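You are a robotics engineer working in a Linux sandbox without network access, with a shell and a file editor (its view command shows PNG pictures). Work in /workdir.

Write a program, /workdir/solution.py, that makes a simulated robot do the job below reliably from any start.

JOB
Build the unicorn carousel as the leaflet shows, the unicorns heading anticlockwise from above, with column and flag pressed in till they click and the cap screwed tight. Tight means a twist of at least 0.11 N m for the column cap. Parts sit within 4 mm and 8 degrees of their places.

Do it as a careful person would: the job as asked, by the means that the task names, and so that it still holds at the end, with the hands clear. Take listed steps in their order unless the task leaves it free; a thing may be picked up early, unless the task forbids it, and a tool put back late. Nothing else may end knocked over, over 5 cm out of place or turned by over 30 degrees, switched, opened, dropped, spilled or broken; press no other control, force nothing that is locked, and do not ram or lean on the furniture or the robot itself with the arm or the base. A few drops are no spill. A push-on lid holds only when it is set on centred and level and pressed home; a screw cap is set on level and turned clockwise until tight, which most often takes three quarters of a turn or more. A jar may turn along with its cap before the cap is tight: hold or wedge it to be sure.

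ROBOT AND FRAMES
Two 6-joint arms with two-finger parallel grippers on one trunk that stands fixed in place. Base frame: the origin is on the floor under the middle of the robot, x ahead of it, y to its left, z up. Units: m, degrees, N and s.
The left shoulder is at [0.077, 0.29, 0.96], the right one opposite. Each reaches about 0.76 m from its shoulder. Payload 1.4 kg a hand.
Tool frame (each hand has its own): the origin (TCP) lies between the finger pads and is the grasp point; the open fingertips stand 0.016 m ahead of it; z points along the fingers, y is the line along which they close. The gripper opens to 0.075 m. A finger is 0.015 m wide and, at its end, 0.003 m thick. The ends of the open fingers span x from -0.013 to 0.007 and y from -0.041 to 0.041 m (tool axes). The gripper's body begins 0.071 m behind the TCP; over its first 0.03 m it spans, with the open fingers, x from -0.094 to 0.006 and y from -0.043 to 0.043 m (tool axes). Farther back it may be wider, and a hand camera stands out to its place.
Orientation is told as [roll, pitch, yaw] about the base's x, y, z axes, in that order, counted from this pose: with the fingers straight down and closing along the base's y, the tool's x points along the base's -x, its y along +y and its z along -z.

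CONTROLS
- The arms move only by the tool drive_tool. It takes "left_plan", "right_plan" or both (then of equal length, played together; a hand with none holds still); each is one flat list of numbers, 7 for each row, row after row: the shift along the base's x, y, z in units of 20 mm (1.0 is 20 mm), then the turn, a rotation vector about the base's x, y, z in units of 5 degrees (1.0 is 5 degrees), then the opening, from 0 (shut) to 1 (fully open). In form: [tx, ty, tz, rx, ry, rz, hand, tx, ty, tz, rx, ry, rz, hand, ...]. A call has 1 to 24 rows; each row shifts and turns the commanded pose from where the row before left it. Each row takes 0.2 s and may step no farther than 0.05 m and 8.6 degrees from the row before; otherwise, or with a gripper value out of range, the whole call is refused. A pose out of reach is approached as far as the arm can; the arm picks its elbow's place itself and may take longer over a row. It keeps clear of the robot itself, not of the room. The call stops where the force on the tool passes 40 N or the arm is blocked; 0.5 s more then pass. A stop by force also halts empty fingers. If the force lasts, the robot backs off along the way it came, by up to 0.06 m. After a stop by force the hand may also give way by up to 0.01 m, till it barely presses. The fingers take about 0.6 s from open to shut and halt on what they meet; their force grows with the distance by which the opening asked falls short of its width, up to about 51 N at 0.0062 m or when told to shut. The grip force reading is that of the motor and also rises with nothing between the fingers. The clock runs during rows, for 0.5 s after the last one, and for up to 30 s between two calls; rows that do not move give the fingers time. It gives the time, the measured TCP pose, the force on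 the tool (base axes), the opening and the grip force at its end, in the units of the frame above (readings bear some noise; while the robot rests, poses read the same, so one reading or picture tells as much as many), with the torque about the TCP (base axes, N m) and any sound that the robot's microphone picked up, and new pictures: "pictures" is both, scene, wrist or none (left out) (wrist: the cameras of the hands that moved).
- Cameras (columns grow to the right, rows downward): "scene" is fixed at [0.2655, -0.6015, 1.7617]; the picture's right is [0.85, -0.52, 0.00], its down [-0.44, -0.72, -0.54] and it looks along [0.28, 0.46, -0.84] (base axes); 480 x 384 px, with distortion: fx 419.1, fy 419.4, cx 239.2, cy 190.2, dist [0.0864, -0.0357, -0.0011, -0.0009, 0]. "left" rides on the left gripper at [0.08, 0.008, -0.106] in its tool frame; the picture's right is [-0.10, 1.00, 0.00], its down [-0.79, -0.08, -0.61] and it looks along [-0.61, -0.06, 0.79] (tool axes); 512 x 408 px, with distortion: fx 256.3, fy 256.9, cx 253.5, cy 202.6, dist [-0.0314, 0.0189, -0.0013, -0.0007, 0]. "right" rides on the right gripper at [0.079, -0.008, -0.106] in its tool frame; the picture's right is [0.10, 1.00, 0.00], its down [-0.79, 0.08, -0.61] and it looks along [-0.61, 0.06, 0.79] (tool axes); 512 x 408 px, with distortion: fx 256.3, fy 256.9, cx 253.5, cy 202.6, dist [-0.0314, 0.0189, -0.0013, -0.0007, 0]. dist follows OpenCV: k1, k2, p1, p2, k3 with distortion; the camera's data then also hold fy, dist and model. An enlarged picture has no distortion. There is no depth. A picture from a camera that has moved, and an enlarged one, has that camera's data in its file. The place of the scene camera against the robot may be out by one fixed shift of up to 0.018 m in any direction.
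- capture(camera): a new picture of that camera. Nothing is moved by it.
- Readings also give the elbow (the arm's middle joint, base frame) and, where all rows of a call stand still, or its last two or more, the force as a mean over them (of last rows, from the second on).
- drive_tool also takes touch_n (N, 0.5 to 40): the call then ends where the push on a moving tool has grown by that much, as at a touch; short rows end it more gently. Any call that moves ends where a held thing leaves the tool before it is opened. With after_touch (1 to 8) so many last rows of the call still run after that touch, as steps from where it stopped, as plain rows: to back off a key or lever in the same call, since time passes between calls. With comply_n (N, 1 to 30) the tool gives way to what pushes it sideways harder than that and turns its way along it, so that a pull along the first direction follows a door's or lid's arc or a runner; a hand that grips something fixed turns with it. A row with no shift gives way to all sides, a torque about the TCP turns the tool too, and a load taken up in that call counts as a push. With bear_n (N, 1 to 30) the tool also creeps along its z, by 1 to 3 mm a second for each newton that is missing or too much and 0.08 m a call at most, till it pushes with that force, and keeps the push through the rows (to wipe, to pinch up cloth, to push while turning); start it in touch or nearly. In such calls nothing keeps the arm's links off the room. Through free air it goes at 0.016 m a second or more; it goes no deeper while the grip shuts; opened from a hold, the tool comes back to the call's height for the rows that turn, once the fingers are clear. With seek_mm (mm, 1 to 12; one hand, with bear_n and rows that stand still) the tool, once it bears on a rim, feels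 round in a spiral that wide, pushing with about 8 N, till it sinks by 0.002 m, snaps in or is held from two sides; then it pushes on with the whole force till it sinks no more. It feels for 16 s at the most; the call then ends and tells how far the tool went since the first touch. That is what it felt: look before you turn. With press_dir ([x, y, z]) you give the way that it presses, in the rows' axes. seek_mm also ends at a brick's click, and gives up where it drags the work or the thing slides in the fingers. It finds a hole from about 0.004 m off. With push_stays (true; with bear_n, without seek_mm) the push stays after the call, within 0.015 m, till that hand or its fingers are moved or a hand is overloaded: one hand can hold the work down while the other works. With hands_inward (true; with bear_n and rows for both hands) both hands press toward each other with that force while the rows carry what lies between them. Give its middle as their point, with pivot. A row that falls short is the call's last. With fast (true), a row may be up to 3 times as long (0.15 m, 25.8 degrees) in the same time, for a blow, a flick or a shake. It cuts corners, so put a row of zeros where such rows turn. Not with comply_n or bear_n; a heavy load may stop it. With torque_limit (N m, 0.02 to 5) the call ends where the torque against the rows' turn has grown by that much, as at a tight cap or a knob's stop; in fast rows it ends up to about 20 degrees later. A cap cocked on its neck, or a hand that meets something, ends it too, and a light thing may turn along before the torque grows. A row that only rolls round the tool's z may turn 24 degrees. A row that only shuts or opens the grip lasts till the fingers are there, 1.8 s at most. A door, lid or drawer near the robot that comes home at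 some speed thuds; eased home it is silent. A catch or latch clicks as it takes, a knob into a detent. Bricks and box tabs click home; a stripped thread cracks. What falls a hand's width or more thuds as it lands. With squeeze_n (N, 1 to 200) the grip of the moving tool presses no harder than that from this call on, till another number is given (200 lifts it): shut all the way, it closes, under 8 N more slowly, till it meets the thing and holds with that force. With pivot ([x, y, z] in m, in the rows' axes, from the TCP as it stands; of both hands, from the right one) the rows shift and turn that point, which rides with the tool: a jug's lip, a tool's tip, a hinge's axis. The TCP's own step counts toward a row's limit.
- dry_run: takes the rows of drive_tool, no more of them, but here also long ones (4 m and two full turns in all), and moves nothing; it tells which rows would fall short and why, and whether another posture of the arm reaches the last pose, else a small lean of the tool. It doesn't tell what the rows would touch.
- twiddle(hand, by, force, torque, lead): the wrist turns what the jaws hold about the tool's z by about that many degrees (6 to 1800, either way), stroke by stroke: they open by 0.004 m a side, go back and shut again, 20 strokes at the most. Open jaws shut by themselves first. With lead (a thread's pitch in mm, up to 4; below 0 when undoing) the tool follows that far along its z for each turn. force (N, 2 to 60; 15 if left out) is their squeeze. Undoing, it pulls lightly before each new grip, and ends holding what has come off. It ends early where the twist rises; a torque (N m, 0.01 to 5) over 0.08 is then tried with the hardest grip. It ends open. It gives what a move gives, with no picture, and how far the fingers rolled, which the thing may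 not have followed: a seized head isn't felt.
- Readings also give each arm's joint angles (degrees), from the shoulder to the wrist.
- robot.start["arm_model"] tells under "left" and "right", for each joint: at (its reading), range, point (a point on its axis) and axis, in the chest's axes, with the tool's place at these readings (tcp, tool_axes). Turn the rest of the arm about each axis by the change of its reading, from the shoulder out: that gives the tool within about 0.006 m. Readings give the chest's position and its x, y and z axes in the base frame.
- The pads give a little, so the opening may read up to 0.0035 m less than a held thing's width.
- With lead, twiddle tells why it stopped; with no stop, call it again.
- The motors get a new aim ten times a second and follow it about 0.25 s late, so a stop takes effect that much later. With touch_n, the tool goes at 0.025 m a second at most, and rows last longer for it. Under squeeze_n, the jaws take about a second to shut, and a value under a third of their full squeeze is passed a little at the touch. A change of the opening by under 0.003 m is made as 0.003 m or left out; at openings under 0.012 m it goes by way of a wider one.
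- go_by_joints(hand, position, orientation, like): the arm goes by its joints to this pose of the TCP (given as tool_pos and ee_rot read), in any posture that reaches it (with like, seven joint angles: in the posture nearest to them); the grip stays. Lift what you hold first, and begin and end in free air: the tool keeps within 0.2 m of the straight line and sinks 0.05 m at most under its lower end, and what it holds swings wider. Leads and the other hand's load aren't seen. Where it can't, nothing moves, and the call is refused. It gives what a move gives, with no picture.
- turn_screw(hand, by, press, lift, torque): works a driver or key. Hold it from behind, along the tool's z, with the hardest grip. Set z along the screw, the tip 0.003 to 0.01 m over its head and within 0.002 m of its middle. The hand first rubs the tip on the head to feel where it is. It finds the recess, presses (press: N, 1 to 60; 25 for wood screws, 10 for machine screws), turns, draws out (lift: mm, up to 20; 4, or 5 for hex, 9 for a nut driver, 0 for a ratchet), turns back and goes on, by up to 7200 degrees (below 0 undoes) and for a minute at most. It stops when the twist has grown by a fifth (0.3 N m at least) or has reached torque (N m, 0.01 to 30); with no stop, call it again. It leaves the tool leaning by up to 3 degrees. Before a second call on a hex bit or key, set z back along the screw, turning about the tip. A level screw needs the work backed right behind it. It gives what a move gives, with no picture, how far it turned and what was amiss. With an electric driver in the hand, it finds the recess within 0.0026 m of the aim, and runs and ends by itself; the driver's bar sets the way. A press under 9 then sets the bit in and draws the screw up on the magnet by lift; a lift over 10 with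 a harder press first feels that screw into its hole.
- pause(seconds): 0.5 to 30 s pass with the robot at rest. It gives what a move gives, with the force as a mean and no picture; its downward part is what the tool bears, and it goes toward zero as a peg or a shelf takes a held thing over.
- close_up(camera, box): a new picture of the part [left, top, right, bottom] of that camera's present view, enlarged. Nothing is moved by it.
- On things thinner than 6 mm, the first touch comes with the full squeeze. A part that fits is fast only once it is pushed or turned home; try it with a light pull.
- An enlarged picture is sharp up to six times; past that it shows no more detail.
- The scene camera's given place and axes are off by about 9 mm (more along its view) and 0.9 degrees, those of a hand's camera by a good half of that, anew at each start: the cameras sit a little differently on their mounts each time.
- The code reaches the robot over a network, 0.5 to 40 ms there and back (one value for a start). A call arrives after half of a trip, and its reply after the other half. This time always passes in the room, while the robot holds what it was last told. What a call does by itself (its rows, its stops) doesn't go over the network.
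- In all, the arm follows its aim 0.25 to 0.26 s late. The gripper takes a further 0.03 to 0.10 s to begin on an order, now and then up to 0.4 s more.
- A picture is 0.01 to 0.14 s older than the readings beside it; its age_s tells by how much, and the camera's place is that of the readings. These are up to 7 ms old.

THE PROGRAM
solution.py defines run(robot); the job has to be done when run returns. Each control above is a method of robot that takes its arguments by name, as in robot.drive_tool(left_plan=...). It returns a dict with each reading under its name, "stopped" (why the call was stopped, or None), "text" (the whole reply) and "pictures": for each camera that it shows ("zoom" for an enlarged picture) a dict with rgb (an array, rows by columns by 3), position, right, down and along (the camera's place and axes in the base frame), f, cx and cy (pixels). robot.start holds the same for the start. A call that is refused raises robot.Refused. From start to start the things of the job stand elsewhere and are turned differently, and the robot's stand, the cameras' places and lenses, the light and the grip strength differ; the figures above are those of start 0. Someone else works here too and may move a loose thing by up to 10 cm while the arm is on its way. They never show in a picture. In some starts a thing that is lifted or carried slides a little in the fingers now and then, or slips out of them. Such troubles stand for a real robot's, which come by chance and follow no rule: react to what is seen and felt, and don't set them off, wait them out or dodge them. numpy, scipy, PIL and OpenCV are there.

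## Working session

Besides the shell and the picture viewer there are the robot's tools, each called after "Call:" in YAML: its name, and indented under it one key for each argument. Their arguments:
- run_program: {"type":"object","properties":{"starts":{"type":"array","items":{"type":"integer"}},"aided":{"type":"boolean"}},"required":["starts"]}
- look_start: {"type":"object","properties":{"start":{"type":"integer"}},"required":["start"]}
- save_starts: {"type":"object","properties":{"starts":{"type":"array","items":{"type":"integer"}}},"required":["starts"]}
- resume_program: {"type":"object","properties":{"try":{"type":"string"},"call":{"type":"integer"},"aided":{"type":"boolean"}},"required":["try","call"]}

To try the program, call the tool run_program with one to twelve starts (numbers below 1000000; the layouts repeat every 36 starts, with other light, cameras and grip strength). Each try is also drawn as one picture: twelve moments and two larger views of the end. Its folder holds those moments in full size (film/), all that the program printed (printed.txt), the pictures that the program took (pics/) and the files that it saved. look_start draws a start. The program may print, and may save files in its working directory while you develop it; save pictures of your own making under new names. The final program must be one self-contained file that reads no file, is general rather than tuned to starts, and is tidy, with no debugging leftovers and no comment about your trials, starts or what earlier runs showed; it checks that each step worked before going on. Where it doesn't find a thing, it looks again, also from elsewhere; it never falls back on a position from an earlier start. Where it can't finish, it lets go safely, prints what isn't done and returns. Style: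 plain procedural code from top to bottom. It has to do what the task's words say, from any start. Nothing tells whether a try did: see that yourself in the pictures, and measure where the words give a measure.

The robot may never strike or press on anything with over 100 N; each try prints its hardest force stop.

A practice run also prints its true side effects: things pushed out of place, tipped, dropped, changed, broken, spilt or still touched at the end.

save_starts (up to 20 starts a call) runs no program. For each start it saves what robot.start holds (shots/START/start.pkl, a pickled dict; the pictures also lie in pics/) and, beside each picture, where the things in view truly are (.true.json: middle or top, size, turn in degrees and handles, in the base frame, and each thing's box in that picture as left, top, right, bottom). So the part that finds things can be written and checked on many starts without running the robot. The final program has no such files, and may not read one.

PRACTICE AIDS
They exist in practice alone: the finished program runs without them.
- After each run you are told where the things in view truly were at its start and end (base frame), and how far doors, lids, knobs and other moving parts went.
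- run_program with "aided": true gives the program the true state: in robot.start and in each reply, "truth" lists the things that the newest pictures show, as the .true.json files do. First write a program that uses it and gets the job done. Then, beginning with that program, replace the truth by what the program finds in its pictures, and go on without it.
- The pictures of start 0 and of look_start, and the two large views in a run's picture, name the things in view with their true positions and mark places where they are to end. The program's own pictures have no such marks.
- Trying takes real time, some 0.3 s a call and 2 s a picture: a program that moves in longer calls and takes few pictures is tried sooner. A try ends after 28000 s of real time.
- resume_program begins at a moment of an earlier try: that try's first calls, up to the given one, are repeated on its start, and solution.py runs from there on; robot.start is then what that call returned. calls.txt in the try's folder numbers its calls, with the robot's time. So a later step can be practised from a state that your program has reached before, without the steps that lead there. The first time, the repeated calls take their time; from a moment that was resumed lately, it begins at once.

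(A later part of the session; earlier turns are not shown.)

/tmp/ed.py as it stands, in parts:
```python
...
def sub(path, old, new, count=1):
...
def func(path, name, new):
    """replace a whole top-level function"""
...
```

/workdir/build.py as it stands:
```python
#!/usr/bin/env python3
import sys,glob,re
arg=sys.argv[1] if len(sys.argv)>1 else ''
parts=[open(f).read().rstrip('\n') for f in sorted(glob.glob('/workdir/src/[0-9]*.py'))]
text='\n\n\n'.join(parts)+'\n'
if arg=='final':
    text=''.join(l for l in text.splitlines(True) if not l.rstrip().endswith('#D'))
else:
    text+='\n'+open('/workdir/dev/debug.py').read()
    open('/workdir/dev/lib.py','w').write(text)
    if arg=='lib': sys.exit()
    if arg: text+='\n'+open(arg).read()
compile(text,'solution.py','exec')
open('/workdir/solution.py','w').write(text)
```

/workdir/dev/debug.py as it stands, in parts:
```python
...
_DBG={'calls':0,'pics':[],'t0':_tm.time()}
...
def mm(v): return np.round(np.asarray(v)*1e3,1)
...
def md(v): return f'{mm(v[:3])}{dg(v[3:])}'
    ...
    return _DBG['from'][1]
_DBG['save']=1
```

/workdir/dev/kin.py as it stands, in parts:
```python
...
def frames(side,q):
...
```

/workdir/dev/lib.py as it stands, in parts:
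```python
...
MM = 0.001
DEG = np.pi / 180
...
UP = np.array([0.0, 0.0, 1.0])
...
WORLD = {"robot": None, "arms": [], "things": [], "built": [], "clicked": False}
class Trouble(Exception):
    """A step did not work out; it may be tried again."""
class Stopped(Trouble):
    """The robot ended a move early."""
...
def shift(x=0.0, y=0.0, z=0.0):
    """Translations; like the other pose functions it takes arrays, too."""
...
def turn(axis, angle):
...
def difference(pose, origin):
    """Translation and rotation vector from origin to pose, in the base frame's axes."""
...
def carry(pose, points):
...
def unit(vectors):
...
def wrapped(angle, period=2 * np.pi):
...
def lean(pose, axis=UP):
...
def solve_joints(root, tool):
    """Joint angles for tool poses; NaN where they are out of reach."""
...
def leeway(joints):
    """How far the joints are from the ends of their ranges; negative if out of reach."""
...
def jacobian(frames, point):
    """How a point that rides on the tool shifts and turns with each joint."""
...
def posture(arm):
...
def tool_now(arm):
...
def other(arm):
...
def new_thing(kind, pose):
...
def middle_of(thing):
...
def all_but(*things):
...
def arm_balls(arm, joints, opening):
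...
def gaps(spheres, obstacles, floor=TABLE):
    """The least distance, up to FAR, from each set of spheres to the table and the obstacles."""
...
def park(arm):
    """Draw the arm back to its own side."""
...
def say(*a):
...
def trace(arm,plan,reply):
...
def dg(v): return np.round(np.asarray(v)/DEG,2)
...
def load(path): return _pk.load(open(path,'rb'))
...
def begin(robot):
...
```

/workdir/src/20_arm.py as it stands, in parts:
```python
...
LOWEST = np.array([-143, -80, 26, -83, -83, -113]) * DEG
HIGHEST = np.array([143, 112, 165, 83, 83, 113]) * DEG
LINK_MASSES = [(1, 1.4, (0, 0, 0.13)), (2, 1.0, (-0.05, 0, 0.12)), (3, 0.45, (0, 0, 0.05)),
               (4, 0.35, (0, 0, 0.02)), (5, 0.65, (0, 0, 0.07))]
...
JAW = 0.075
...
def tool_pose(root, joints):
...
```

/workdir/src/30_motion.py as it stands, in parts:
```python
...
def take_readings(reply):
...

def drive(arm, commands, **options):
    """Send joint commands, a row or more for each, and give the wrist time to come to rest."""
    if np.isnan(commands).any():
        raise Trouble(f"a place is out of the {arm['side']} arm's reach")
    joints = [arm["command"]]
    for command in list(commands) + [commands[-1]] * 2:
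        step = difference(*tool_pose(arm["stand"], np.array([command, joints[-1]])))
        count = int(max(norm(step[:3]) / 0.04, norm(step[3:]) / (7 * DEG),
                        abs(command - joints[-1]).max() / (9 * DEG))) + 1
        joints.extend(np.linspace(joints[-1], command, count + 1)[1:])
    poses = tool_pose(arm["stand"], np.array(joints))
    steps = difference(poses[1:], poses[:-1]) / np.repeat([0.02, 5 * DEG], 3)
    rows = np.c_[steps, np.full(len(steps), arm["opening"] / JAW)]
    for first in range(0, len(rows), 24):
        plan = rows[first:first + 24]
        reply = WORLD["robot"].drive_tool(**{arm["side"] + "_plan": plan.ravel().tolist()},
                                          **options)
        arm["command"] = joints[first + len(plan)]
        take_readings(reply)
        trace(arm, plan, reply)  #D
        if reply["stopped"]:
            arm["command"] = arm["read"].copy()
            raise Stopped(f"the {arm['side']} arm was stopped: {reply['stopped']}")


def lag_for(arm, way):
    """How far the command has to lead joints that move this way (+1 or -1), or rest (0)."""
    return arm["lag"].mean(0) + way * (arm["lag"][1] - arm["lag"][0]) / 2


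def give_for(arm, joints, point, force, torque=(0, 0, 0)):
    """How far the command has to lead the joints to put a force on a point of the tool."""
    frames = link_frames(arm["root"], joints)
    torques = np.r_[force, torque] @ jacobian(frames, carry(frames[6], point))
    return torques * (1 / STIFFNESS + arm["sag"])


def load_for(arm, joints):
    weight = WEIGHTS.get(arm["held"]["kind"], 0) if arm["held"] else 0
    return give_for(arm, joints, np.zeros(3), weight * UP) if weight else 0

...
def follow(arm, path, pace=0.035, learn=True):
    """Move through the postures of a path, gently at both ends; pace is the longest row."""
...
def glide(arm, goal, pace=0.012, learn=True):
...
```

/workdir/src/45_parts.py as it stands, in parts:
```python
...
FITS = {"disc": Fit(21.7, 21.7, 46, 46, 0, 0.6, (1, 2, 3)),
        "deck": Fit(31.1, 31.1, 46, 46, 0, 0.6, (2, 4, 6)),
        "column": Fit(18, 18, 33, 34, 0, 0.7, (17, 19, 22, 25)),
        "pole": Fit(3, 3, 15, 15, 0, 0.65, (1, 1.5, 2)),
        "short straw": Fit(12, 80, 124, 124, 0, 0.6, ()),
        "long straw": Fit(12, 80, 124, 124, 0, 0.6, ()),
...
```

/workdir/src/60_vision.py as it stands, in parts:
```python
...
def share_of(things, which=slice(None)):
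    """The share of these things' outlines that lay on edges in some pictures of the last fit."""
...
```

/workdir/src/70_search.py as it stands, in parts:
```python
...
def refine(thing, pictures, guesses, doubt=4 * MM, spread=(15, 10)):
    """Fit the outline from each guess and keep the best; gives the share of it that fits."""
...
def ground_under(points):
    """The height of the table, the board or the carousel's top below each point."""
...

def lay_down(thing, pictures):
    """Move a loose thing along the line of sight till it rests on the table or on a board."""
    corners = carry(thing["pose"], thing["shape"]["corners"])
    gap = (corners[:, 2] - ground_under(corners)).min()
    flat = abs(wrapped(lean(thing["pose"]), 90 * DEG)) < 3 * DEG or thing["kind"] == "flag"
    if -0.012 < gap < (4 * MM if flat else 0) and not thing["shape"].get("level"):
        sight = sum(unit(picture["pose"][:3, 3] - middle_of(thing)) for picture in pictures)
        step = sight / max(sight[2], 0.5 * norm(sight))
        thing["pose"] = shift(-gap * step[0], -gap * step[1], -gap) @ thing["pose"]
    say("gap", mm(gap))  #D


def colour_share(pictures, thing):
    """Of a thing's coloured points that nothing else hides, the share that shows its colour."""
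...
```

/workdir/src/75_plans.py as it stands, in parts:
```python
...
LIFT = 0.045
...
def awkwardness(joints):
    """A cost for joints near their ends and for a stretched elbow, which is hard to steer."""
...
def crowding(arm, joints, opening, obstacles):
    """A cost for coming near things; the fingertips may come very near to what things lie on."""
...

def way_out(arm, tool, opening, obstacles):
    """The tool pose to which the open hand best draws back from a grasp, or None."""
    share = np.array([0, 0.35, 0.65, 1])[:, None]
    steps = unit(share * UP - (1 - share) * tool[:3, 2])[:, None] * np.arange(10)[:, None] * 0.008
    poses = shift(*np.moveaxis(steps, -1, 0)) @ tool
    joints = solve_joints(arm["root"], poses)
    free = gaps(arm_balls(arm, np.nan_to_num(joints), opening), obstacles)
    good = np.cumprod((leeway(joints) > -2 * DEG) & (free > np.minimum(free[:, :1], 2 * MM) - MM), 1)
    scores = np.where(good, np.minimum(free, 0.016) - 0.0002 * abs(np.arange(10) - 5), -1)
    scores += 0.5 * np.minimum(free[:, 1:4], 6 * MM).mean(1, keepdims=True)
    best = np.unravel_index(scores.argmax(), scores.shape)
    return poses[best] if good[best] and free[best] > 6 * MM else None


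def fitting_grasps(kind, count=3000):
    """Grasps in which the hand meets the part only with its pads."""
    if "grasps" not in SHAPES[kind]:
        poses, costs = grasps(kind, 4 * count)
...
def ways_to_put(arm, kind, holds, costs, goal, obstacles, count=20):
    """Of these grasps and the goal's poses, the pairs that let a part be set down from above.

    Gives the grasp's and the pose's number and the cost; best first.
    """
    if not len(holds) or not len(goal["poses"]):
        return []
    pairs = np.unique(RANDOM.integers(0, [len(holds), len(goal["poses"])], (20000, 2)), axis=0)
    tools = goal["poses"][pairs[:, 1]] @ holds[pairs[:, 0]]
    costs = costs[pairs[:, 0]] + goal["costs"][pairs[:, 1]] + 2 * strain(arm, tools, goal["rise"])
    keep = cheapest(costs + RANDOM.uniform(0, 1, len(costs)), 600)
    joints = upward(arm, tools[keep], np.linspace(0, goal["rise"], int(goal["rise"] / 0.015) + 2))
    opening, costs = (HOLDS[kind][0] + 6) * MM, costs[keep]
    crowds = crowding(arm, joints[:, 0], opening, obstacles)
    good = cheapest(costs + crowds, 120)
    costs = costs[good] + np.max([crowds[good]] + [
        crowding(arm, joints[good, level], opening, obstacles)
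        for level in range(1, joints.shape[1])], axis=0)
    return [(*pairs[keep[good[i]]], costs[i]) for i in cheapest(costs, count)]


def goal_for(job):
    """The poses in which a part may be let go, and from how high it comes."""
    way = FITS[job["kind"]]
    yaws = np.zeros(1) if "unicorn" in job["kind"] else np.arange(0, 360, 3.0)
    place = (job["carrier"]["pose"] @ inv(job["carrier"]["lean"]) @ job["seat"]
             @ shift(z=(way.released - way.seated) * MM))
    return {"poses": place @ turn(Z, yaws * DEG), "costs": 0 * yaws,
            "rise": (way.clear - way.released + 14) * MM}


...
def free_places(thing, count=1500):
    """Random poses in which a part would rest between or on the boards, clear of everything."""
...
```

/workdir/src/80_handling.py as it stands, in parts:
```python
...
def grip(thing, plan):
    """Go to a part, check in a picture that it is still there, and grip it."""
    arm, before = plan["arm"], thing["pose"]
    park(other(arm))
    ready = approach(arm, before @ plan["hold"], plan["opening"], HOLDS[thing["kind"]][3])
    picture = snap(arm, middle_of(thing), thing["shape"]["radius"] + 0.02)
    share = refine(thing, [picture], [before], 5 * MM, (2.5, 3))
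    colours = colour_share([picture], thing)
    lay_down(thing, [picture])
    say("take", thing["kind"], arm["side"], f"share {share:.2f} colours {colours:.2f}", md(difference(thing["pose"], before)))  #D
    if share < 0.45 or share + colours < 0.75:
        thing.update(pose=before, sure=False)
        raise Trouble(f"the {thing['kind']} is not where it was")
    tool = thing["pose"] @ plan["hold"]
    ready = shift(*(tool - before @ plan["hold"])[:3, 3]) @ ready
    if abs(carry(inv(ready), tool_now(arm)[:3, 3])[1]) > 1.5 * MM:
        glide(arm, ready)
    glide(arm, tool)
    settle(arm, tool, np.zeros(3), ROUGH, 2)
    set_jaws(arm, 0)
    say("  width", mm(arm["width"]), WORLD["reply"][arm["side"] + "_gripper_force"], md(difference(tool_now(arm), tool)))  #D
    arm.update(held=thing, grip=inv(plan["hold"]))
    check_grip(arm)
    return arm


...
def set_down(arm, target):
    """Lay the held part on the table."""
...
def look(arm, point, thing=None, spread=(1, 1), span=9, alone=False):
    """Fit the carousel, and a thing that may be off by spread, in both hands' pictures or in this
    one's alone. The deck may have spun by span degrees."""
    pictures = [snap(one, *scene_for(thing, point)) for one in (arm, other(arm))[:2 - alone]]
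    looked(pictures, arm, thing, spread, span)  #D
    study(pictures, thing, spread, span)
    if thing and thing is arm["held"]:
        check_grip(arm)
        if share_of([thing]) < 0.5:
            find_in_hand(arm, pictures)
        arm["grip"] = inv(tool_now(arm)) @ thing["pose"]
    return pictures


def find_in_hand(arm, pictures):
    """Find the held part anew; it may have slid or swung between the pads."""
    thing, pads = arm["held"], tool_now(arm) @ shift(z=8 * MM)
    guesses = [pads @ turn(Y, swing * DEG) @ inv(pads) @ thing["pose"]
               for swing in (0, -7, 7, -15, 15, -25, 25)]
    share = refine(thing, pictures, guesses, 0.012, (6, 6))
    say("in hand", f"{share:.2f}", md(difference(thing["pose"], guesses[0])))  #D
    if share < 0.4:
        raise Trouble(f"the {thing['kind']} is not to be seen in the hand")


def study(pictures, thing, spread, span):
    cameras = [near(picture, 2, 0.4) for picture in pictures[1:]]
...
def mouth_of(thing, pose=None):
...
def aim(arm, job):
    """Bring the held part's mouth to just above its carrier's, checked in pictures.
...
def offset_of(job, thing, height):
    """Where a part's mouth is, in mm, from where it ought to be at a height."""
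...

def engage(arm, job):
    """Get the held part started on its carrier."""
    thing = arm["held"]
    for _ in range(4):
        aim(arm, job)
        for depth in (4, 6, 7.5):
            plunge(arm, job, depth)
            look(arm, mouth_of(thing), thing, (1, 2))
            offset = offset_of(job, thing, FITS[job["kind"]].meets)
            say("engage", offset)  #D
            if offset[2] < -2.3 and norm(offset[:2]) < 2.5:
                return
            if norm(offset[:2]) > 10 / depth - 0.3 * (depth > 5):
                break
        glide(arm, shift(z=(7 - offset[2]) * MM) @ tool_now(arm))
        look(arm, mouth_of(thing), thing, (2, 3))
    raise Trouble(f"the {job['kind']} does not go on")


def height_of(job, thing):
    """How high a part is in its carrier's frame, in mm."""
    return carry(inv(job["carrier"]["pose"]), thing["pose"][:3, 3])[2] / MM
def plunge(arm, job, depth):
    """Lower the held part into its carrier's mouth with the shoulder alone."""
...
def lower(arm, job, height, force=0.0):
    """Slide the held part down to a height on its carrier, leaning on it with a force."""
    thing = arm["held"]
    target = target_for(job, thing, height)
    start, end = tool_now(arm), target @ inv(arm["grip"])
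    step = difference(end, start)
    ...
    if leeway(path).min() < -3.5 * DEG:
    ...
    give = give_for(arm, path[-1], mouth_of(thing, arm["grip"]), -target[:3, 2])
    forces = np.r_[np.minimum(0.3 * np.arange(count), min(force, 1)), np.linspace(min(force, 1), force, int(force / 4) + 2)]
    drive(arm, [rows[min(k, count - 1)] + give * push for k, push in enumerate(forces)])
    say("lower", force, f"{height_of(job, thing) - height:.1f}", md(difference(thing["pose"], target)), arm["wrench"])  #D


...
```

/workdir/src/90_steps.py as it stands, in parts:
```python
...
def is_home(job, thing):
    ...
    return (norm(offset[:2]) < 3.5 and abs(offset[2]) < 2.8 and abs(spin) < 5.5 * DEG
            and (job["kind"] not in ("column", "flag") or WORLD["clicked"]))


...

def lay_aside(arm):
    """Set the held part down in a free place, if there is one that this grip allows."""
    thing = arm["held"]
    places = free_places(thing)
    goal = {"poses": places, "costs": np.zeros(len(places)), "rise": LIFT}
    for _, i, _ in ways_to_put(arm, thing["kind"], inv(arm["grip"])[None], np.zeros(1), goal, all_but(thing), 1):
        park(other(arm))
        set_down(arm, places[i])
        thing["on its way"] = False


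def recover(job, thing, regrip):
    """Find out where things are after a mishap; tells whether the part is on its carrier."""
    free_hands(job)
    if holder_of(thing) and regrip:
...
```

```bash
cd /workdir; python3 -c "
import pickle
s=pickle.load(open('shots/0/start.pkl','rb'))
m=s['arm_model']['right']
for k,v in m.items(): print(k,v)
"
```

```text
at [-32.41, 5.71, 0.0, 95.27, 79.45, 90.1, -31.85]
range [[-148.0, 173.0], [-88.0, 118.0], [0.0, 0.0], [2.0, 175.0], [-88.0, 88.0], [2.0, 178.0], [-118.0, 118.0]]
point [[0.06, -0.3, -0.0409], [0.0769, -0.3107, 0.0], [0.0769, -0.3107, 0.0], [0.0991, -0.3248, 0.2627], [0.3118, -0.4598, 0.2749], [0.3446, -0.4807, 0.2006], [0.311, -0.4595, 0.1656]]
axis [[0.0, 0.0, 1.0], [0.536, 0.8442, 0.0], [0.0, 0.0, 0.0], [0.536, 0.8442, 0.0], [0.536, 0.8442, 0.0], [-0.8442, 0.536, 0.0075], [-0.0073, 0.0026, -1.0]]
slides [False, False, False, False, False, False, False]
tcp [0.2661, -0.4587, 0.0349]
tool_axes [[-0.9999, 0.0098, 0.0073], [0.0098, 1.0, 0.0025], [-0.0073, 0.0026, -1.0]]
```

```bash
cd /workdir; cat > /tmp/e.py <<'EOF'
import sys; sys.path.insert(0,'/workdir/dev')
from ed import *
func('/workdir/src/30_motion.py','drive','''def drive(arm, commands, **options):
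    """Send joint commands, a row or more for each, and give the wrist time to come to rest."""
    if np.isnan(commands).any():
        raise Trouble(f"a place is out of the {arm['side']} arm's reach")
    joints = [arm["command"]]
    for command in np.clip([*commands, commands[-1], commands[-1]], LOWEST - RESERVE, HIGHEST + RESERVE):
        step = difference(*tool_pose(arm["stand"], np.array([command, joints[-1]])))
        count = int(max(norm(step[:3]) / 0.04, norm(step[3:]) / (7 * DEG),
                        abs(command - joints[-1]).max() / (9 * DEG))) + 1
        joints.extend(np.linspace(joints[-1], command, count + 1)[1:])
    poses = tool_pose(arm["stand"], np.array(joints))
    steps = difference(poses[1:], poses[:-1]) / np.repeat([0.02, 5 * DEG], 3)
    rows = np.c_[steps, np.full(len(steps), arm["opening"] / JAW)]
    for first in range(0, len(rows), 24):
        plan = rows[first:first + 24]
        reply = WORLD["robot"].drive_tool(**{arm["side"] + "_plan": plan.ravel().tolist()},
                                          **options)
        arm["command"] = joints[first + len(plan)]
        take_readings(reply)
        trace(arm, plan, reply)  #D
        if reply["stopped"]:
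            for one in WORLD["arms"]:
                one["command"] = one["read"].copy()
            raise Stopped(f"the {arm['side']} arm was stopped")
        if "out of reach" in reply["text"]:
            command_anew(arm, reply)
            raise Trouble(f"the {arm['side']} arm fell short")


def command_anew(arm, reply):
    """Make the commanded pose, which is not known after a row that fell short, the measured one."""
    arm["command"] = arm["read"].copy()
    try:
        take_readings(WORLD["robot"].go_by_joints(
            hand=arm["side"], position=reply[arm["side"] + "_tool_pos"],
            orientation=reply[arm["side"] + "_ee_rot"], like=reply[arm["side"] + "_joint angles"]))
    except WORLD["robot"].Refused:
        say("go_by_joints refused")  #D
        pass
''')
sub('/workdir/src/20_arm.py','LINK_MASSES','RESERVE = 4.6 * DEG                                                 # left beyond these ranges\nLINK_MASSES')
EOF
python3 /tmp/e.py; cat > dev/t_x.py <<'EOF'
def run(robot):
    global RESERVE
    begin(robot)
    arm,oth=WORLD['arms']
    new_thing("stand", np.eye(4))
    def lags(tag):
        q=np.array([-15,-15,90,60,0,0])*DEG
        follow(oth,[q+8*DEG],learn=False);follow(oth,[q],learn=False);say(tag,dg(oth['command']-oth['read']))
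    park(oth);lags('first');lags('again')
    follow(oth,[np.array([-15,-15,90,105,95,-125])*DEG],learn=False)
    lags('after clipped');lags('again')
    RESERVE=30*DEG
    try: follow(oth,[np.array([-15,-15,90,105,0,0])*DEG],learn=False)
    except Trouble as e: say(e,dg(oth['read']),WORLD['reply']['text'][-400:])
    lags('after reach');lags('again')
    park(arm)
    try: follow(oth,[np.array([120,20,120,30,0,0])*DEG],learn=False)
    except Trouble as e: say(e,dg(oth['read']),WORLD['reply']['text'][-400:])
    lags('after self');lags('again')
EOF
./build.py dev/t_x.py
```

```text
(no output)
```

Call:
run_program:
  starts: [0]

```text
start 0: the program ran to its end; ended at 70 s after 26 calls; force stops 0; side effects: none; picture: runs/057_start0/film.png
truly, at the start (base frame, m): carousel base middle [0.592, -0.027, 0.763], turned -73.0 degrees; bearing disc middle [0.679, -0.226, 0.754], turned -39.0 degrees; carousel deck middle [0.736, -0.44, 0.764], turned -144.0 degrees; carousel pole middle [0.544, -0.281, 0.811], turned -89.0 degrees; long straw middle [0.427, -0.12, 0.76], turned -94.0 degrees; foam unicorn middle [0.502, 0.33, 0.779], turned -175.0 degrees; carousel pole middle [0.545, -0.331, 0.811], turned -89.0 degrees; short straw middle [0.4, -0.39, 0.749], turned -148.0 degrees; foam unicorn middle [0.507, 0.28, 0.779], turned -175.0 degrees; carousel pole middle [0.546, -0.381, 0.811], turned -89.0 degrees; long straw middle [0.564, -0.197, 0.745], turned -1.0 degrees; foam unicorn middle [0.511, 0.23, 0.779], turned -175.0 degrees; carousel pole middle [0.547, -0.431, 0.811], turned -89.0 degrees; short straw middle [0.572, -0.488, 0.758], turned -89.0 degrees; foam unicorn middle [0.516, 0.18, 0.779], turned -175.0 degrees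; striped canopy middle [0.682, 0.376, 0.775], turned -94.0 degrees
truly, at the end (base frame, m): carousel base middle [0.592, -0.027, 0.763], turned -73.0 degrees; bearing disc middle [0.679, -0.226, 0.754], turned -39.0 degrees; carousel deck middle [0.736, -0.44, 0.764], turned -144.0 degrees; carousel pole middle [0.544, -0.281, 0.811], turned -89.0 degrees; long straw middle [0.427, -0.12, 0.76], turned -94.0 degrees; foam unicorn middle [0.502, 0.33, 0.779], turned -175.0 degrees; carousel pole middle [0.545, -0.331, 0.811], turned -89.0 degrees; short straw middle [0.4, -0.39, 0.749], turned -148.0 degrees; foam unicorn middle [0.507, 0.28, 0.779], turned -175.0 degrees; carousel pole middle [0.546, -0.381, 0.811], turned -89.0 degrees; long straw middle [0.564, -0.197, 0.745], turned -1.0 degrees; foam unicorn middle [0.511, 0.23, 0.779], turned -175.0 degrees; carousel pole middle [0.547, -0.431, 0.811], turned -89.0 degrees; short straw middle [0.572, -0.488, 0.758], turned -89.0 degrees; foam unicorn middle [0.516, 0.18, 0.779], turned -175.0 degrees; striped canopy middle [0.682, 0.376, 0.775], turned -94.0 degrees
```

```bash
cd /workdir; ./lg 057 '^right\|^left\|^chest' 330
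```

```text
[3|6] first [-0.53 -1.07 -0.6  -1.2  -0.75 -0.66]
[5|11] again [-0.52 -0.77 -1.   -0.96 -0.87 -0.61]
[10|31] after clipped [-0.8  -0.83 -1.04 -0.79 -0.94 -0.98]
[12|36] again [-0.56 -0.63 -1.54 -0.64 -0.87 -0.64]
[13|38] EVENT right ['right hand out of reach, approached as far as the arm can: row 7 (row 7: joint 4 at its end (1 is at the shoulder); short by 0.024 m and 6.0 degrees)']
[13|39] the right arm fell short [-14.77 -14.36  90.17  87.01   0.17   0.21]  1.218]
[15|43] after reach [-0.22 -0.58 -0.96 -1.13 -0.49 -0.45]
[17|47] again [-0.4  -0.7  -0.8  -1.32 -0.88 -0.52]
[20|58] EVENT right ["right hand out of reach, approached as far as the arm can: row 8 (row 8: the arm would meet the robot's body; short by 0.018 m and 3.0 degrees)"]
[20|58] the right arm fell short [ 89.49  12.31 112.58  37.05  -0.05   0.58] 9, 1.2141]
[22|66] after self [-0.45 -0.77 -0.82 -1.01 -0.77 -0.42]
[24|70] again [-0.2  -0.57 -1.52 -0.61 -0.61 -0.61]
```

```bash
cd /workdir; cat > /tmp/e.py <<'EOF'
import sys; sys.path.insert(0,'/workdir/dev')
from ed import *
P='/workdir/src/75_plans.py'
func(P,'way_out','''def way_out(arm, tool, opening, obstacles):
    """The tool pose to which the open hand best draws back from a grasp, or None.

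    There the jaws have nothing between them any more.
    """
    share = np.array([0, 0.35, 0.65, 1])[:, None]
    steps = unit(share * UP - (1 - share) * tool[:3, 2])[:, None] * np.arange(11)[:, None] * 0.008
    poses = shift(*np.moveaxis(steps, -1, 0)) @ tool
    joints = solve_joints(arm["root"], poses)
    free, shut = [gaps(arm_balls(arm, np.nan_to_num(joints), width), obstacles) for width in (opening, 0)]
    good = np.cumprod((leeway(joints) > -2 * DEG) & (free > np.minimum(free[:, :1], 2 * MM) - MM), 1)
    clear = np.where(good, np.minimum(free, shut), -1)
    scores = np.minimum(clear, 0.016) - 0.0002 * abs(np.arange(11) - 5)
    scores += 0.5 * np.minimum(free[:, 1:4], 6 * MM).mean(1, keepdims=True)
    best = np.unravel_index(scores.argmax(), scores.shape)
    return poses[best] if clear[best] > 5 * MM else None
''')
sub(P,'''    crowds = crowding(arm, joints[:, 0], opening, obstacles)
''','''    if goal.get("push"):
        give = give_for(arm, joints[:, 0], np.zeros(3), -goal["push"] * UP)
        costs = costs + norm(give, axis=1) / (10 * DEG) + awkwardness(joints[:, 0] + 0.7 * give)
    crowds = crowding(arm, joints[:, 0], opening, obstacles)
''')
sub(P,'''"costs": 0 * yaws,
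''','''"costs": 0 * yaws, "push": 20 * (job["kind"] in CLICKING),
''')
sub('/workdir/src/30_motion.py','jacobian(frames, carry(frames[6], point))\n    return torques','jacobian(frames, carry(frames[..., 6, :, :], point))\n    return torques')
sub('/workdir/src/45_parts.py','THIN =','CLICKING = ("column", "flag")\nTHIN =')
sub('/workdir/src/45_parts.py','(17, 19, 22, 25)','(19, 21, 24, 27)')
S='/workdir/src/70_search.py'
func(S,'lay_down','''def lay_down(thing, pictures):
    """Move a loose thing along the line of sight till it rests on the table or on a board."""
    corners = carry(thing["pose"], thing["shape"]["corners"])
    gap = (corners[:, 2] - ground_under(corners + 4 * MM * unit(middle_of(thing) - corners))).min()
    if gap < -4 * MM:
        gap = corners[:, 2].min() - ground_under(middle_of(thing)[None])[0]
    flat = abs(wrapped(lean(thing["pose"]), 90 * DEG)) < 3 * DEG or thing["kind"] == "flag"
    if -8 * MM < gap < (5 * MM if flat else 0):
        sight = sum(unit(picture["pose"][:3, 3] - middle_of(thing)) for picture in pictures)
        step = sight / max(sight[2], 0.5 * norm(sight))
        thing["pose"] = shift(-gap * step[0], -gap * step[1], -gap) @ thing["pose"]
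    say("gap", mm(gap))  #D
''')
H='/workdir/src/80_handling.py'
sub(H,'if share < 0.45 or share + colours < 0.75:','if share < 0.45 or colours < 0.15 or share + colours < 0.8:')
sub(H,'''    arm.update(held=thing, grip=inv(plan["hold"]))''','''    arm.update(held=thing, grip=inv(plan["hold"]), taken=(thing["pose"], plan["hold"]))''')
func(H,'find_in_hand','''def find_in_hand(arm, pictures):
    """Find the held part anew; it may have slid or swung between the pads."""
    thing, pads = arm["held"], tool_now(arm) @ shift(z=8 * MM)
    before, old = thing["pose"], share_of([thing])
    guesses = [pads @ turn(Y, swing * DEG) @ inv(pads) @ before for swing in (0, -7, 7, -15, 15, -25, 25)]
    share = refine(thing, pictures, guesses, 0.012, (6, 6))
    say("in hand", f"{old:.2f} -> {share:.2f}", md(difference(thing["pose"], before)))  #D
    if share < max(old + 0.12, 0.5):
        thing["pose"] = before
        if old < 0.3:
            raise Trouble(f"the {thing['kind']} is not to be seen in the hand")
''')
func(H,'engage','''def engage(arm, job):
    """Get the held part started on its carrier. If it stops on the chamfer, it is steered in."""
    thing, meets = arm["held"], FITS[job["kind"]].meets
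    for _ in range(4):
        aim(arm, job)
        for depth in (4, 6, 7):
            if depth < 7:
                plunge(arm, job, depth)
            else:
                lower(arm, job, meets - depth)
            look(arm, mouth_of(thing), thing, (1, 2))
            offset = offset_of(job, thing, meets)
            say("engage", offset)  #D
            if offset[2] < -2.6 and norm(offset[:2]) < 2.5:
                return
            if norm(offset[:2]) > 2.2 or (depth > 4 and offset[2] > -0.8):
                break
        glide(arm, shift(z=(7 - offset[2]) * MM) @ tool_now(arm))
        look(arm, mouth_of(thing), thing, (2, 3))
    raise Trouble(f"the {job['kind']} does not go on")
''')
sub(H,'''    forces = np.r_[np.minimum(0.3 * np.arange(count), min(force, 1)), np.linspace(min(force, 1), force, int(force / 4) + 2)]
    drive(arm, [rows[min(k, count - 1)] + give * push for k, push in enumerate(forces)])
''','''    drive(arm, [row + give * min(0.3 * k, force, 1) for k, row in enumerate(rows)]
          + [rows[-1] + give * force])
''')
func(H,'seat','''def press(arm, force):
    """Press the held part down for a moment. A stop of the arm only ends that."""
    rest = arm["command"]
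    give = give_for(arm, posture(arm), mouth_of(arm["held"], arm["grip"]), -force * UP)
    try:
        drive(arm, [rest + give * part for part in (0.2, 0.5, 0.8, 1, 1, 1, 1, 0.7, 0.4, 0.15, 0)])
    except Stopped:
        pass
    say("press", force, dg(give), WORLD["clicked"], arm["wrench"])  #D


def seat(arm, job):
    """Push the held part home; the column and the flag have to click."""
    thing, way, clicks = arm["held"], FITS[job["kind"]], job["kind"] in CLICKING
    for force in way.forces:
        lower(arm, job, way.released, 1.5 if clicks else force)
        if clicks and not WORLD["clicked"]:
            press(arm, force - 1.5)
        look(arm, mouth_of(thing), thing, (2, 3))
        offset = offset_of(job, thing, way.released)
        say("seat", force, offset)  #D
        if WORLD["clicked"] if clicks else offset[2] < 2.5:
            return
    raise Trouble(f"the {job['kind']} does not go home")
''')
T='/workdir/src/90_steps.py'
sub(T,'(job["kind"] not in ("column", "flag") or','(job["kind"] not in CLICKING or')
func(T,'lay_aside','''def lay_aside(arm):
    """Set the held part down in a free place, or else where it was taken from."""
    thing, (place, hold) = arm["held"], arm["taken"]
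    places = free_places(thing)
    goal = {"poses": places, "costs": np.zeros(len(places)), "rise": LIFT}
    options = ways_to_put(arm, thing["kind"], inv(arm["grip"])[None], np.zeros(1), goal, all_but(thing), 1)
    if options:
        place = places[options[0][1]]
    else:
        arm["grip"], place = inv(hold), shift(z=3 * MM) @ place
    park(other(arm))
    set_down(arm, place)
    thing["on its way"] = False
''')
sub('/workdir/dev/debug.py',"_DBG['save']=1","_DBG['save']=1;_DBG['draw']=1")
EOF
python3 /tmp/e.py; ./build.py; cat src/60_vision.py | sed -n 1,300p
```

```text
# ------------------------------------------------------------------------------ fitting outlines

SLIDE = 110


def snap(arm, centre=None, radius=1.0):
    """An undistorted picture from the hand's camera, enlarged round a point if one is given."""
    camera, lens, size = tool_now(arm) @ arm["mount"], arm["lens"], arm["size"]
    local = 0.4 * UP if centre is None else carry(inv(camera), centre)
    span = 2 * max(radius, 0.07) * lens["f"] * norm(local) / local[2] ** 2
    half = size / 2 * np.clip(span / size[1], 1 / 6, 1)
    middle = np.clip(local[:2] / local[2] * lens["f"] + [lens["cx"], lens["cy"]], half, size - half)
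    corners = np.r_[middle - half, middle + half].tolist()
    told = WORLD["robot"].close_up(camera=arm["side"], box=corners)["pictures"]["zoom"]
    own = moved_balls(tool_now(arm), hand_balls(arm["width"])[:IN_VIEW])
    picture = {"rgb": told["rgb"], "f": told["f"], "centre": np.array([told["cx"], told["cy"]]),
               "pose": camera, "arm": arm, "scale": told["f"] / norm(local),
               "smooth": cv2.GaussianBlur(told["rgb"].astype(np.float32), (0, 0), 0.8),
               "hands": np.r_[own, arm_balls(other(arm), posture(other(arm)), other(arm)["width"])]}
    snapped(picture, told)  #D
    return picture


def pixels(picture, points):
    local = carry(inv(picture["pose"]), points)
    return local[..., :2] / np.maximum(local[..., 2:], MM) * picture["f"] + picture["centre"]


def rays(picture, spots):
    flat = (np.asarray(spots, float) - picture["centre"]) / picture["f"]
    return unit(np.insert(flat, 2, 1, axis=-1)) @ picture["pose"][:3, :3].T


def on_level(picture, spots, height):
    """Where the rays through these pixels meet a level plane."""
    eye, along = picture["pose"][:3, 3], rays(picture, spots)
    return eye + along * (height - eye[2]) / np.minimum(along[..., 2:], -0.01)


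def hidden_by_shape(shape, points, eye):
    """Which points, in the shape's frame, it hides from the eye."""
    way, hidden = eye - points, np.zeros(len(points), bool)
    with np.errstate(all="ignore"):
        for cx, cy, r0, z0, r1, z1 in shape["faces"]:
            x, y = points[:, 0] - cx, points[:, 1] - cy
            if abs(z1 - z0) < 1e-6:
                t = (z0 - points[:, 2]) / way[:, 2]
                r = np.hypot(x + t * way[:, 0], y + t * way[:, 1])
                hidden |= (t > 0) & (t < 1) & ((r - r0) * (r - r1) < 0)
                continue
            slope = (r1 - r0) / (z1 - z0)
            r, growth = r0 + slope * (points[:, 2] - z0), slope * way[:, 2]
            a = way[:, 0] ** 2 + way[:, 1] ** 2 - growth ** 2
            b = x * way[:, 0] + y * way[:, 1] - r * growth
            root = np.sqrt(b * b - a * (x * x + y * y - r * r))
            for t in ((-b - root) / a, (-b + root) / a):
                z = points[:, 2] + t * way[:, 2]
                hidden |= (t > 0) & (t < 1) & ((z - z0) * (z - z1) < 0)
        for planes in shape["blocks"]:
            rate = way @ planes[:, :3].T + 1e-12
            t = (planes[:, 3] - 0.2 * MM - points @ planes[:, :3].T) / rate
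            hidden |= np.where(rate < 0, t, 0).max(1) < np.where(rate > 0, t, 1).min(1)
    return hidden


def hidden_by_balls(spheres, points, eye):
    way, centres = points - eye, spheres[:, :3] - eye
    length, dots = np.sum(way ** 2, axis=-1)[..., None], way @ centres.T
    t = np.clip(dots / length, 0, 1)
    return (np.sum(centres ** 2, axis=1) - 2 * t * dots + t * t * length
            < spheres[:, 3] ** 2).any(-1)


def hidden_by_solids(things, points, eyes):
    """A rough test for many eyes at once; gives a row for each eye."""
    hidden = np.zeros((len(eyes), len(points)), bool)
    for thing in things:
        back = inv(thing["pose"])
        origins = carry(back, eyes)[:, None]
        way = carry(back, points) - origins + 1e-9
        for solid in thing["shape"]["solids"]:
            start, half = origins - solid[:3], solid[3:6] + solid[6] * np.array([1, 1, 0])
            low, high = (-half - start) / way, (half - start) / way
            enter = np.minimum(low, high).max(-1).clip(0)
            leave = np.maximum(low, high).min(-1).clip(None, 0.98)
            hit = enter < leave
            if solid[6]:
                t = -np.sum(start[..., :2] * way[..., :2], -1) / np.sum(way[..., :2] ** 2, -1)
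                nearest = start + np.clip(t, enter, leave)[..., None] * way
                hit &= norm(nearest[..., :2], axis=-1) < solid[6]
            hidden |= hit
    return hidden


def hidden_by_things(things, points, eye):
    hidden = np.zeros(len(points), bool)
    for thing in things:
        bound = np.r_[middle_of(thing), thing["shape"]["radius"]][None]
        near = hidden_by_balls(bound, points, eye) & ~hidden
        if near.any():
            back = inv(thing["pose"] @ thing.get("squash", np.eye(4)))
            hidden[near] = hidden_by_shape(thing["shape"], carry(back, points[near]),
                                           carry(back, eye))
    return hidden


def outline(shape, eye, gap):
    """Points and tangents of the edges that the shape shows to the eye, in its own frame."""
    rows = []
    for cx, cy, r, z, out, up in shape["rims"]:
        count = int(np.clip(2 * np.pi * r / gap, 12, 120))
        c, s = [f(np.arange(count) * 2 * np.pi / count) for f in (np.cos, np.sin)]
        rows.append(np.c_[cx + r * c, cy + r * s, z + 0 * c, -s, c, 0 * c,
                          out * c, out * s, up + 0 * c])
    lines = [np.r_[ends, 0, 0, 0] for ends in shape["lines"]]
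    for cx, cy, r0, z0, r1, z1 in shape["faces"]:
        if z1 - z0 > 2 * MM:
            slope = (r1 - r0) / (z1 - z0)
            cosine = (r0 + slope * (eye[2] - z0)) / (np.hypot(eye[0] - cx, eye[1] - cy) + 1e-9)
            for sign in (1, -1) if abs(cosine) < 0.95 else ():
                angle = bearing(eye - [cx, cy, 0]) + sign * np.arccos(cosine)
                c, s = np.cos(angle), np.sin(angle)
                lines.append(np.array([cx + r0 * c, cy + r0 * s, z0,
                                       cx + r1 * c, cy + r1 * s, z1, c, s, -slope]))
    for row in lines:
        way = row[3:6] - row[:3]
        count = int(np.clip(norm(way) / gap, 1, 60))
        points = row[:3] + way * (np.arange(count)[:, None] + 0.5) / count
        rows.append(np.c_[points, np.tile(np.r_[unit(way), row[6:]], (count, 1))])
    rows = np.concatenate(rows)
    rows = rows[~hidden_by_shape(shape, rows[:, :3] + 0.25 * MM * rows[:, 6:], eye)]
    return rows[:, :3], rows[:, 3:6]


def projected(picture, thing):
    """The points of a thing's outline: in its frame, in the picture, and their normals there."""
    squash, eye = thing.get("squash", np.eye(4)), picture["pose"][:3, 3]
    pose = thing["pose"] @ squash
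    gap = 5 * norm(middle_of(thing) - eye) / picture["f"]
    local, tangents = outline(thing["shape"], carry(inv(pose), eye), gap)
    spots = pixels(picture, carry(pose, local))
    along = unit(pixels(picture, carry(pose, local + 1e-4 * tangents)) - spots)
    return carry(squash, local), spots, along @ [[0, 1], [-1, 0]]


def drawn(picture, thing):
    """Like projected(), but only what nothing else hides."""
    local, spots, normals = projected(picture, thing)
    points, eye = carry(thing["pose"], local), picture["pose"][:3, 3]
    keep = (spots > 4).all(1) & (spots < np.array(picture["rgb"].shape[1::-1]) - 5).all(1)
    keep &= ~hidden_by_balls(picture["hands"], points, eye)
    others = [one for one in all_but(thing, thing.get("original")) if one.get("sure")]
    keep[keep] = ~hidden_by_things(others, points[keep] + 0.3 * MM * unit(eye - points[keep]), eye)
    return local[keep], spots[keep], normals[keep]


def sample(image, spots):
    return cv2.remap(image, *spots.astype(np.float32).transpose(2, 0, 1), cv2.INTER_LINEAR,
                     borderMode=cv2.BORDER_REPLICATE)


def edge_maps(picture):
    """How much there is of an edge at each pixel, for twelve directions; with a margin of SLIDE."""
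    if "edges" not in picture:
        gx, gy = [cv2.Sobel(picture["smooth"], -1, *way, scale=0.125) for way in ((1, 0), (0, 1))]
        xx, xy, yy = (gx * gx).sum(2), (gx * gy).sum(2), (gy * gy).sum(2)
        maps = []
        for angle in np.arange(12) * np.pi / 12:
            c, s = float(np.cos(angle)), float(np.sin(angle))
            share = (xx * c * c + 2 * xy * c * s + yy * s * s) / (xx + yy + 25)
            maps.append(np.pad(cv2.GaussianBlur(share ** 3, (0, 0), 1.3), SLIDE))
        picture["edges"] = np.array(maps)
    return picture["edges"]


def directions(normals):
    return np.round(bearing(normals) * 12 / np.pi).astype(int) % 12


def best_slide(picture, things, doubt):
    """The shift in pixels that lays the outlines of things, which may be off by doubt, best."""
    scale = picture["f"] / norm(middle_of(things[-1]) - picture["pose"][:3, 3])
    reach = int(np.clip(doubt * scale, 2, SLIDE))
    size, away = 2 * reach + 1, np.linspace(-1, 1, 2 * reach + 1) ** 2
    scores, maps = np.full((size, size), 1e-6, np.float32), edge_maps(picture)
    for thing in things:
        _, spots, normals = drawn(picture, thing)
        for (x, y), way in zip(np.round(spots).astype(int) + SLIDE - reach, directions(normals)):
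            scores += maps[way, y:y + size, x:x + size]
    scores *= 1 - 0.12 * (away + away[:, None])
    return np.array(np.unravel_index(scores.argmax(), scores.shape))[::-1] - reach


def find_edges(picture, thing, reach, slide=0):
    """For each point of the outline, the three strongest edges across it."""
    local, spots, normals = drawn(picture, thing)
    if len(local) < 5:
        return None
    steps = np.arange(-reach - 1, reach + 1.01, 0.5)
    across = (spots + slide)[:, None] + steps[:, None] * normals[:, None]
    along = normals[:, None, ::-1] * [1, -1]
    profile = sum(sample(picture["smooth"], across + k * along) for k in (-1, 0, 1)) / 3
    slope = cv2.GaussianBlur(norm(profile[:, 2:] - profile[:, :-2], axis=2), (5, 1), 1)
    before, here, after = slope[:, :-2], slope[:, 1:-1], slope[:, 2:]
    peaks = np.where((here > before) & (here >= after), here, 0)
    top = np.arange(len(local))[:, None], np.argsort(-peaks, axis=1)[:, :3]
    offsets = steps[2:-2] + 0.25 * (before - after) / np.minimum(before - 2 * here + after, -1e-6)
    power = peaks[top]
    found = power > np.maximum(2.5, 0.2 * power[:, :1])
    levels = np.where(found, offsets[top], 1e3) + np.sum(normals * (spots + slide), 1)[:, None]
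    return {"picture": picture, "thing": thing, "local": local, "normals": normals,
            "levels": levels, "power": power * found, "slide": slide}


def misfit(cue, slide=0):
    """How far each point of the outline lies from its nearest edge, and how strong that is."""
    spots = pixels(cue["picture"], carry(cue["thing"]["pose"], cue["local"])) + slide
    errors = np.sum(cue["normals"] * spots, 1)[:, None] - cue["levels"]
    nearest = np.arange(len(errors)), abs(errors).argmin(1)
    return errors[nearest], cue["power"][nearest]


def near(subject, shifts, turns, pose=None, reference=None):
    """A belief that a thing or camera has a pose, maybe relative to another, within mm and deg."""
    spread = np.r_[np.broadcast_to(shifts, 3) * MM, np.broadcast_to(turns, 3) * DEG]
    return subject, reference, subject["pose"].copy() if pose is None else pose, spread


def improve(cues, beliefs, scale):
    """One Gauss-Newton step on the poses that the beliefs are about; gives the information."""
    free = list({id(belief[0]): belief[0] for belief in beliefs}.values())
    slots = {id(one): slice(6 * i, 6 * i + 6) for i, one in enumerate(free)}
    rows, errors = [], []

    def add(error, blocks):
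        row = np.zeros((len(error), 6 * len(free)))
        for one, block in blocks:
            if id(one) in slots:
                row[:, slots[id(one)]] = block
        rows.append(row)
        errors.append(error)

    for cue in cues:
        picture, thing, normals = cue["picture"], cue["thing"], cue["normals"]
        error, power = misfit(cue, cue["slide"])
        weight = (np.sqrt(np.minimum(power / 12, 1) * min(1, 80 / len(error)))
                  / (1 + (error / scale) ** 2))
        error = error - np.sum(normals * cue["slide"], 1)
        cue["slide"] = 0
        points = carry(thing["pose"], cue["local"])
        local = carry(inv(picture["pose"]), points)
        pull = np.c_[normals, -np.sum(normals * local[:, :2], 1) / local[:, 2]]
        pull = pull * (weight * picture["f"] / local[:, 2])[:, None] @ picture["pose"][:3, :3].T
        add(weight * error, [(one, sign * np.c_[pull, np.cross(points - one["pose"][:3, 3], pull)])
                             for one, sign in ((thing, 1), (picture, -1))])
    for subject, reference, pose, spread in beliefs:
        expected = pose if reference is None else reference["pose"] @ pose
        own = np.kron(np.eye(2), expected[:3, :3].T) / spread[:, None]
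        blocks = [(subject, own)]
        if reference is not None:
            lever = np.eye(6)
            lever[:3, 3:] = np.cross(np.eye(3), expected[:3, 3] - reference["pose"][:3, 3]).T
            blocks.append((reference, -own @ lever))
        add(own @ difference(subject["pose"], expected), blocks)
    matrix = np.concatenate(rows)
    information = matrix.T @ matrix
    step = -np.linalg.solve(information, matrix.T @ np.concatenate(errors))
    for one in free:
        one["pose"] = nudged(one["pose"], step[slots[id(one)]])
    return information


def fit(pictures, searches, beliefs):
    """Lay outlines on the pictures' edges. searches: groups of things and how far off each may be.

    Each thing's "match" then tells, for each picture, the share of its outline that fits.
    """
    things, cues = [thing for group, _ in searches for thing in group], []
    for picture, (group, doubt) in itertools.product(pictures, searches):
        slide = best_slide(picture, group, doubt) if doubt else 0
        cues += [find_edges(picture, thing, 8, slide) for thing in group]
    for reach, scales in ((0, (5, 5, 4)), (8, (4, 3, 2)), (5, (2, 1.5, 1)), (3, (0.8, 0.8))):
        if reach:
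            cues = [find_edges(picture, thing, reach) for picture in pictures for thing in things]
        for scale in scales:
            information = improve([cue for cue in cues if cue], beliefs, scale)
    for i, thing in enumerate(things):
        own = cues[i::len(things)]
        thing["match"] = np.array([np.mean(abs(misfit(cue)[0]) < 1.2) if cue else 0 for cue in own])
        thing["points"] = np.array([len(cue["local"]) if cue else 0 for cue in own])
    fitted(pictures, things, cues)  #D
    return information


def share_of(things, which=slice(None)):
    """The share of these things' outlines that lay on edges in some pictures of the last fit."""
    return (sum(np.sum((thing["match"] * thing["points"])[which]) for thing in things)
            / (sum(np.sum(thing["points"][which]) for thing in things) + 10))
```

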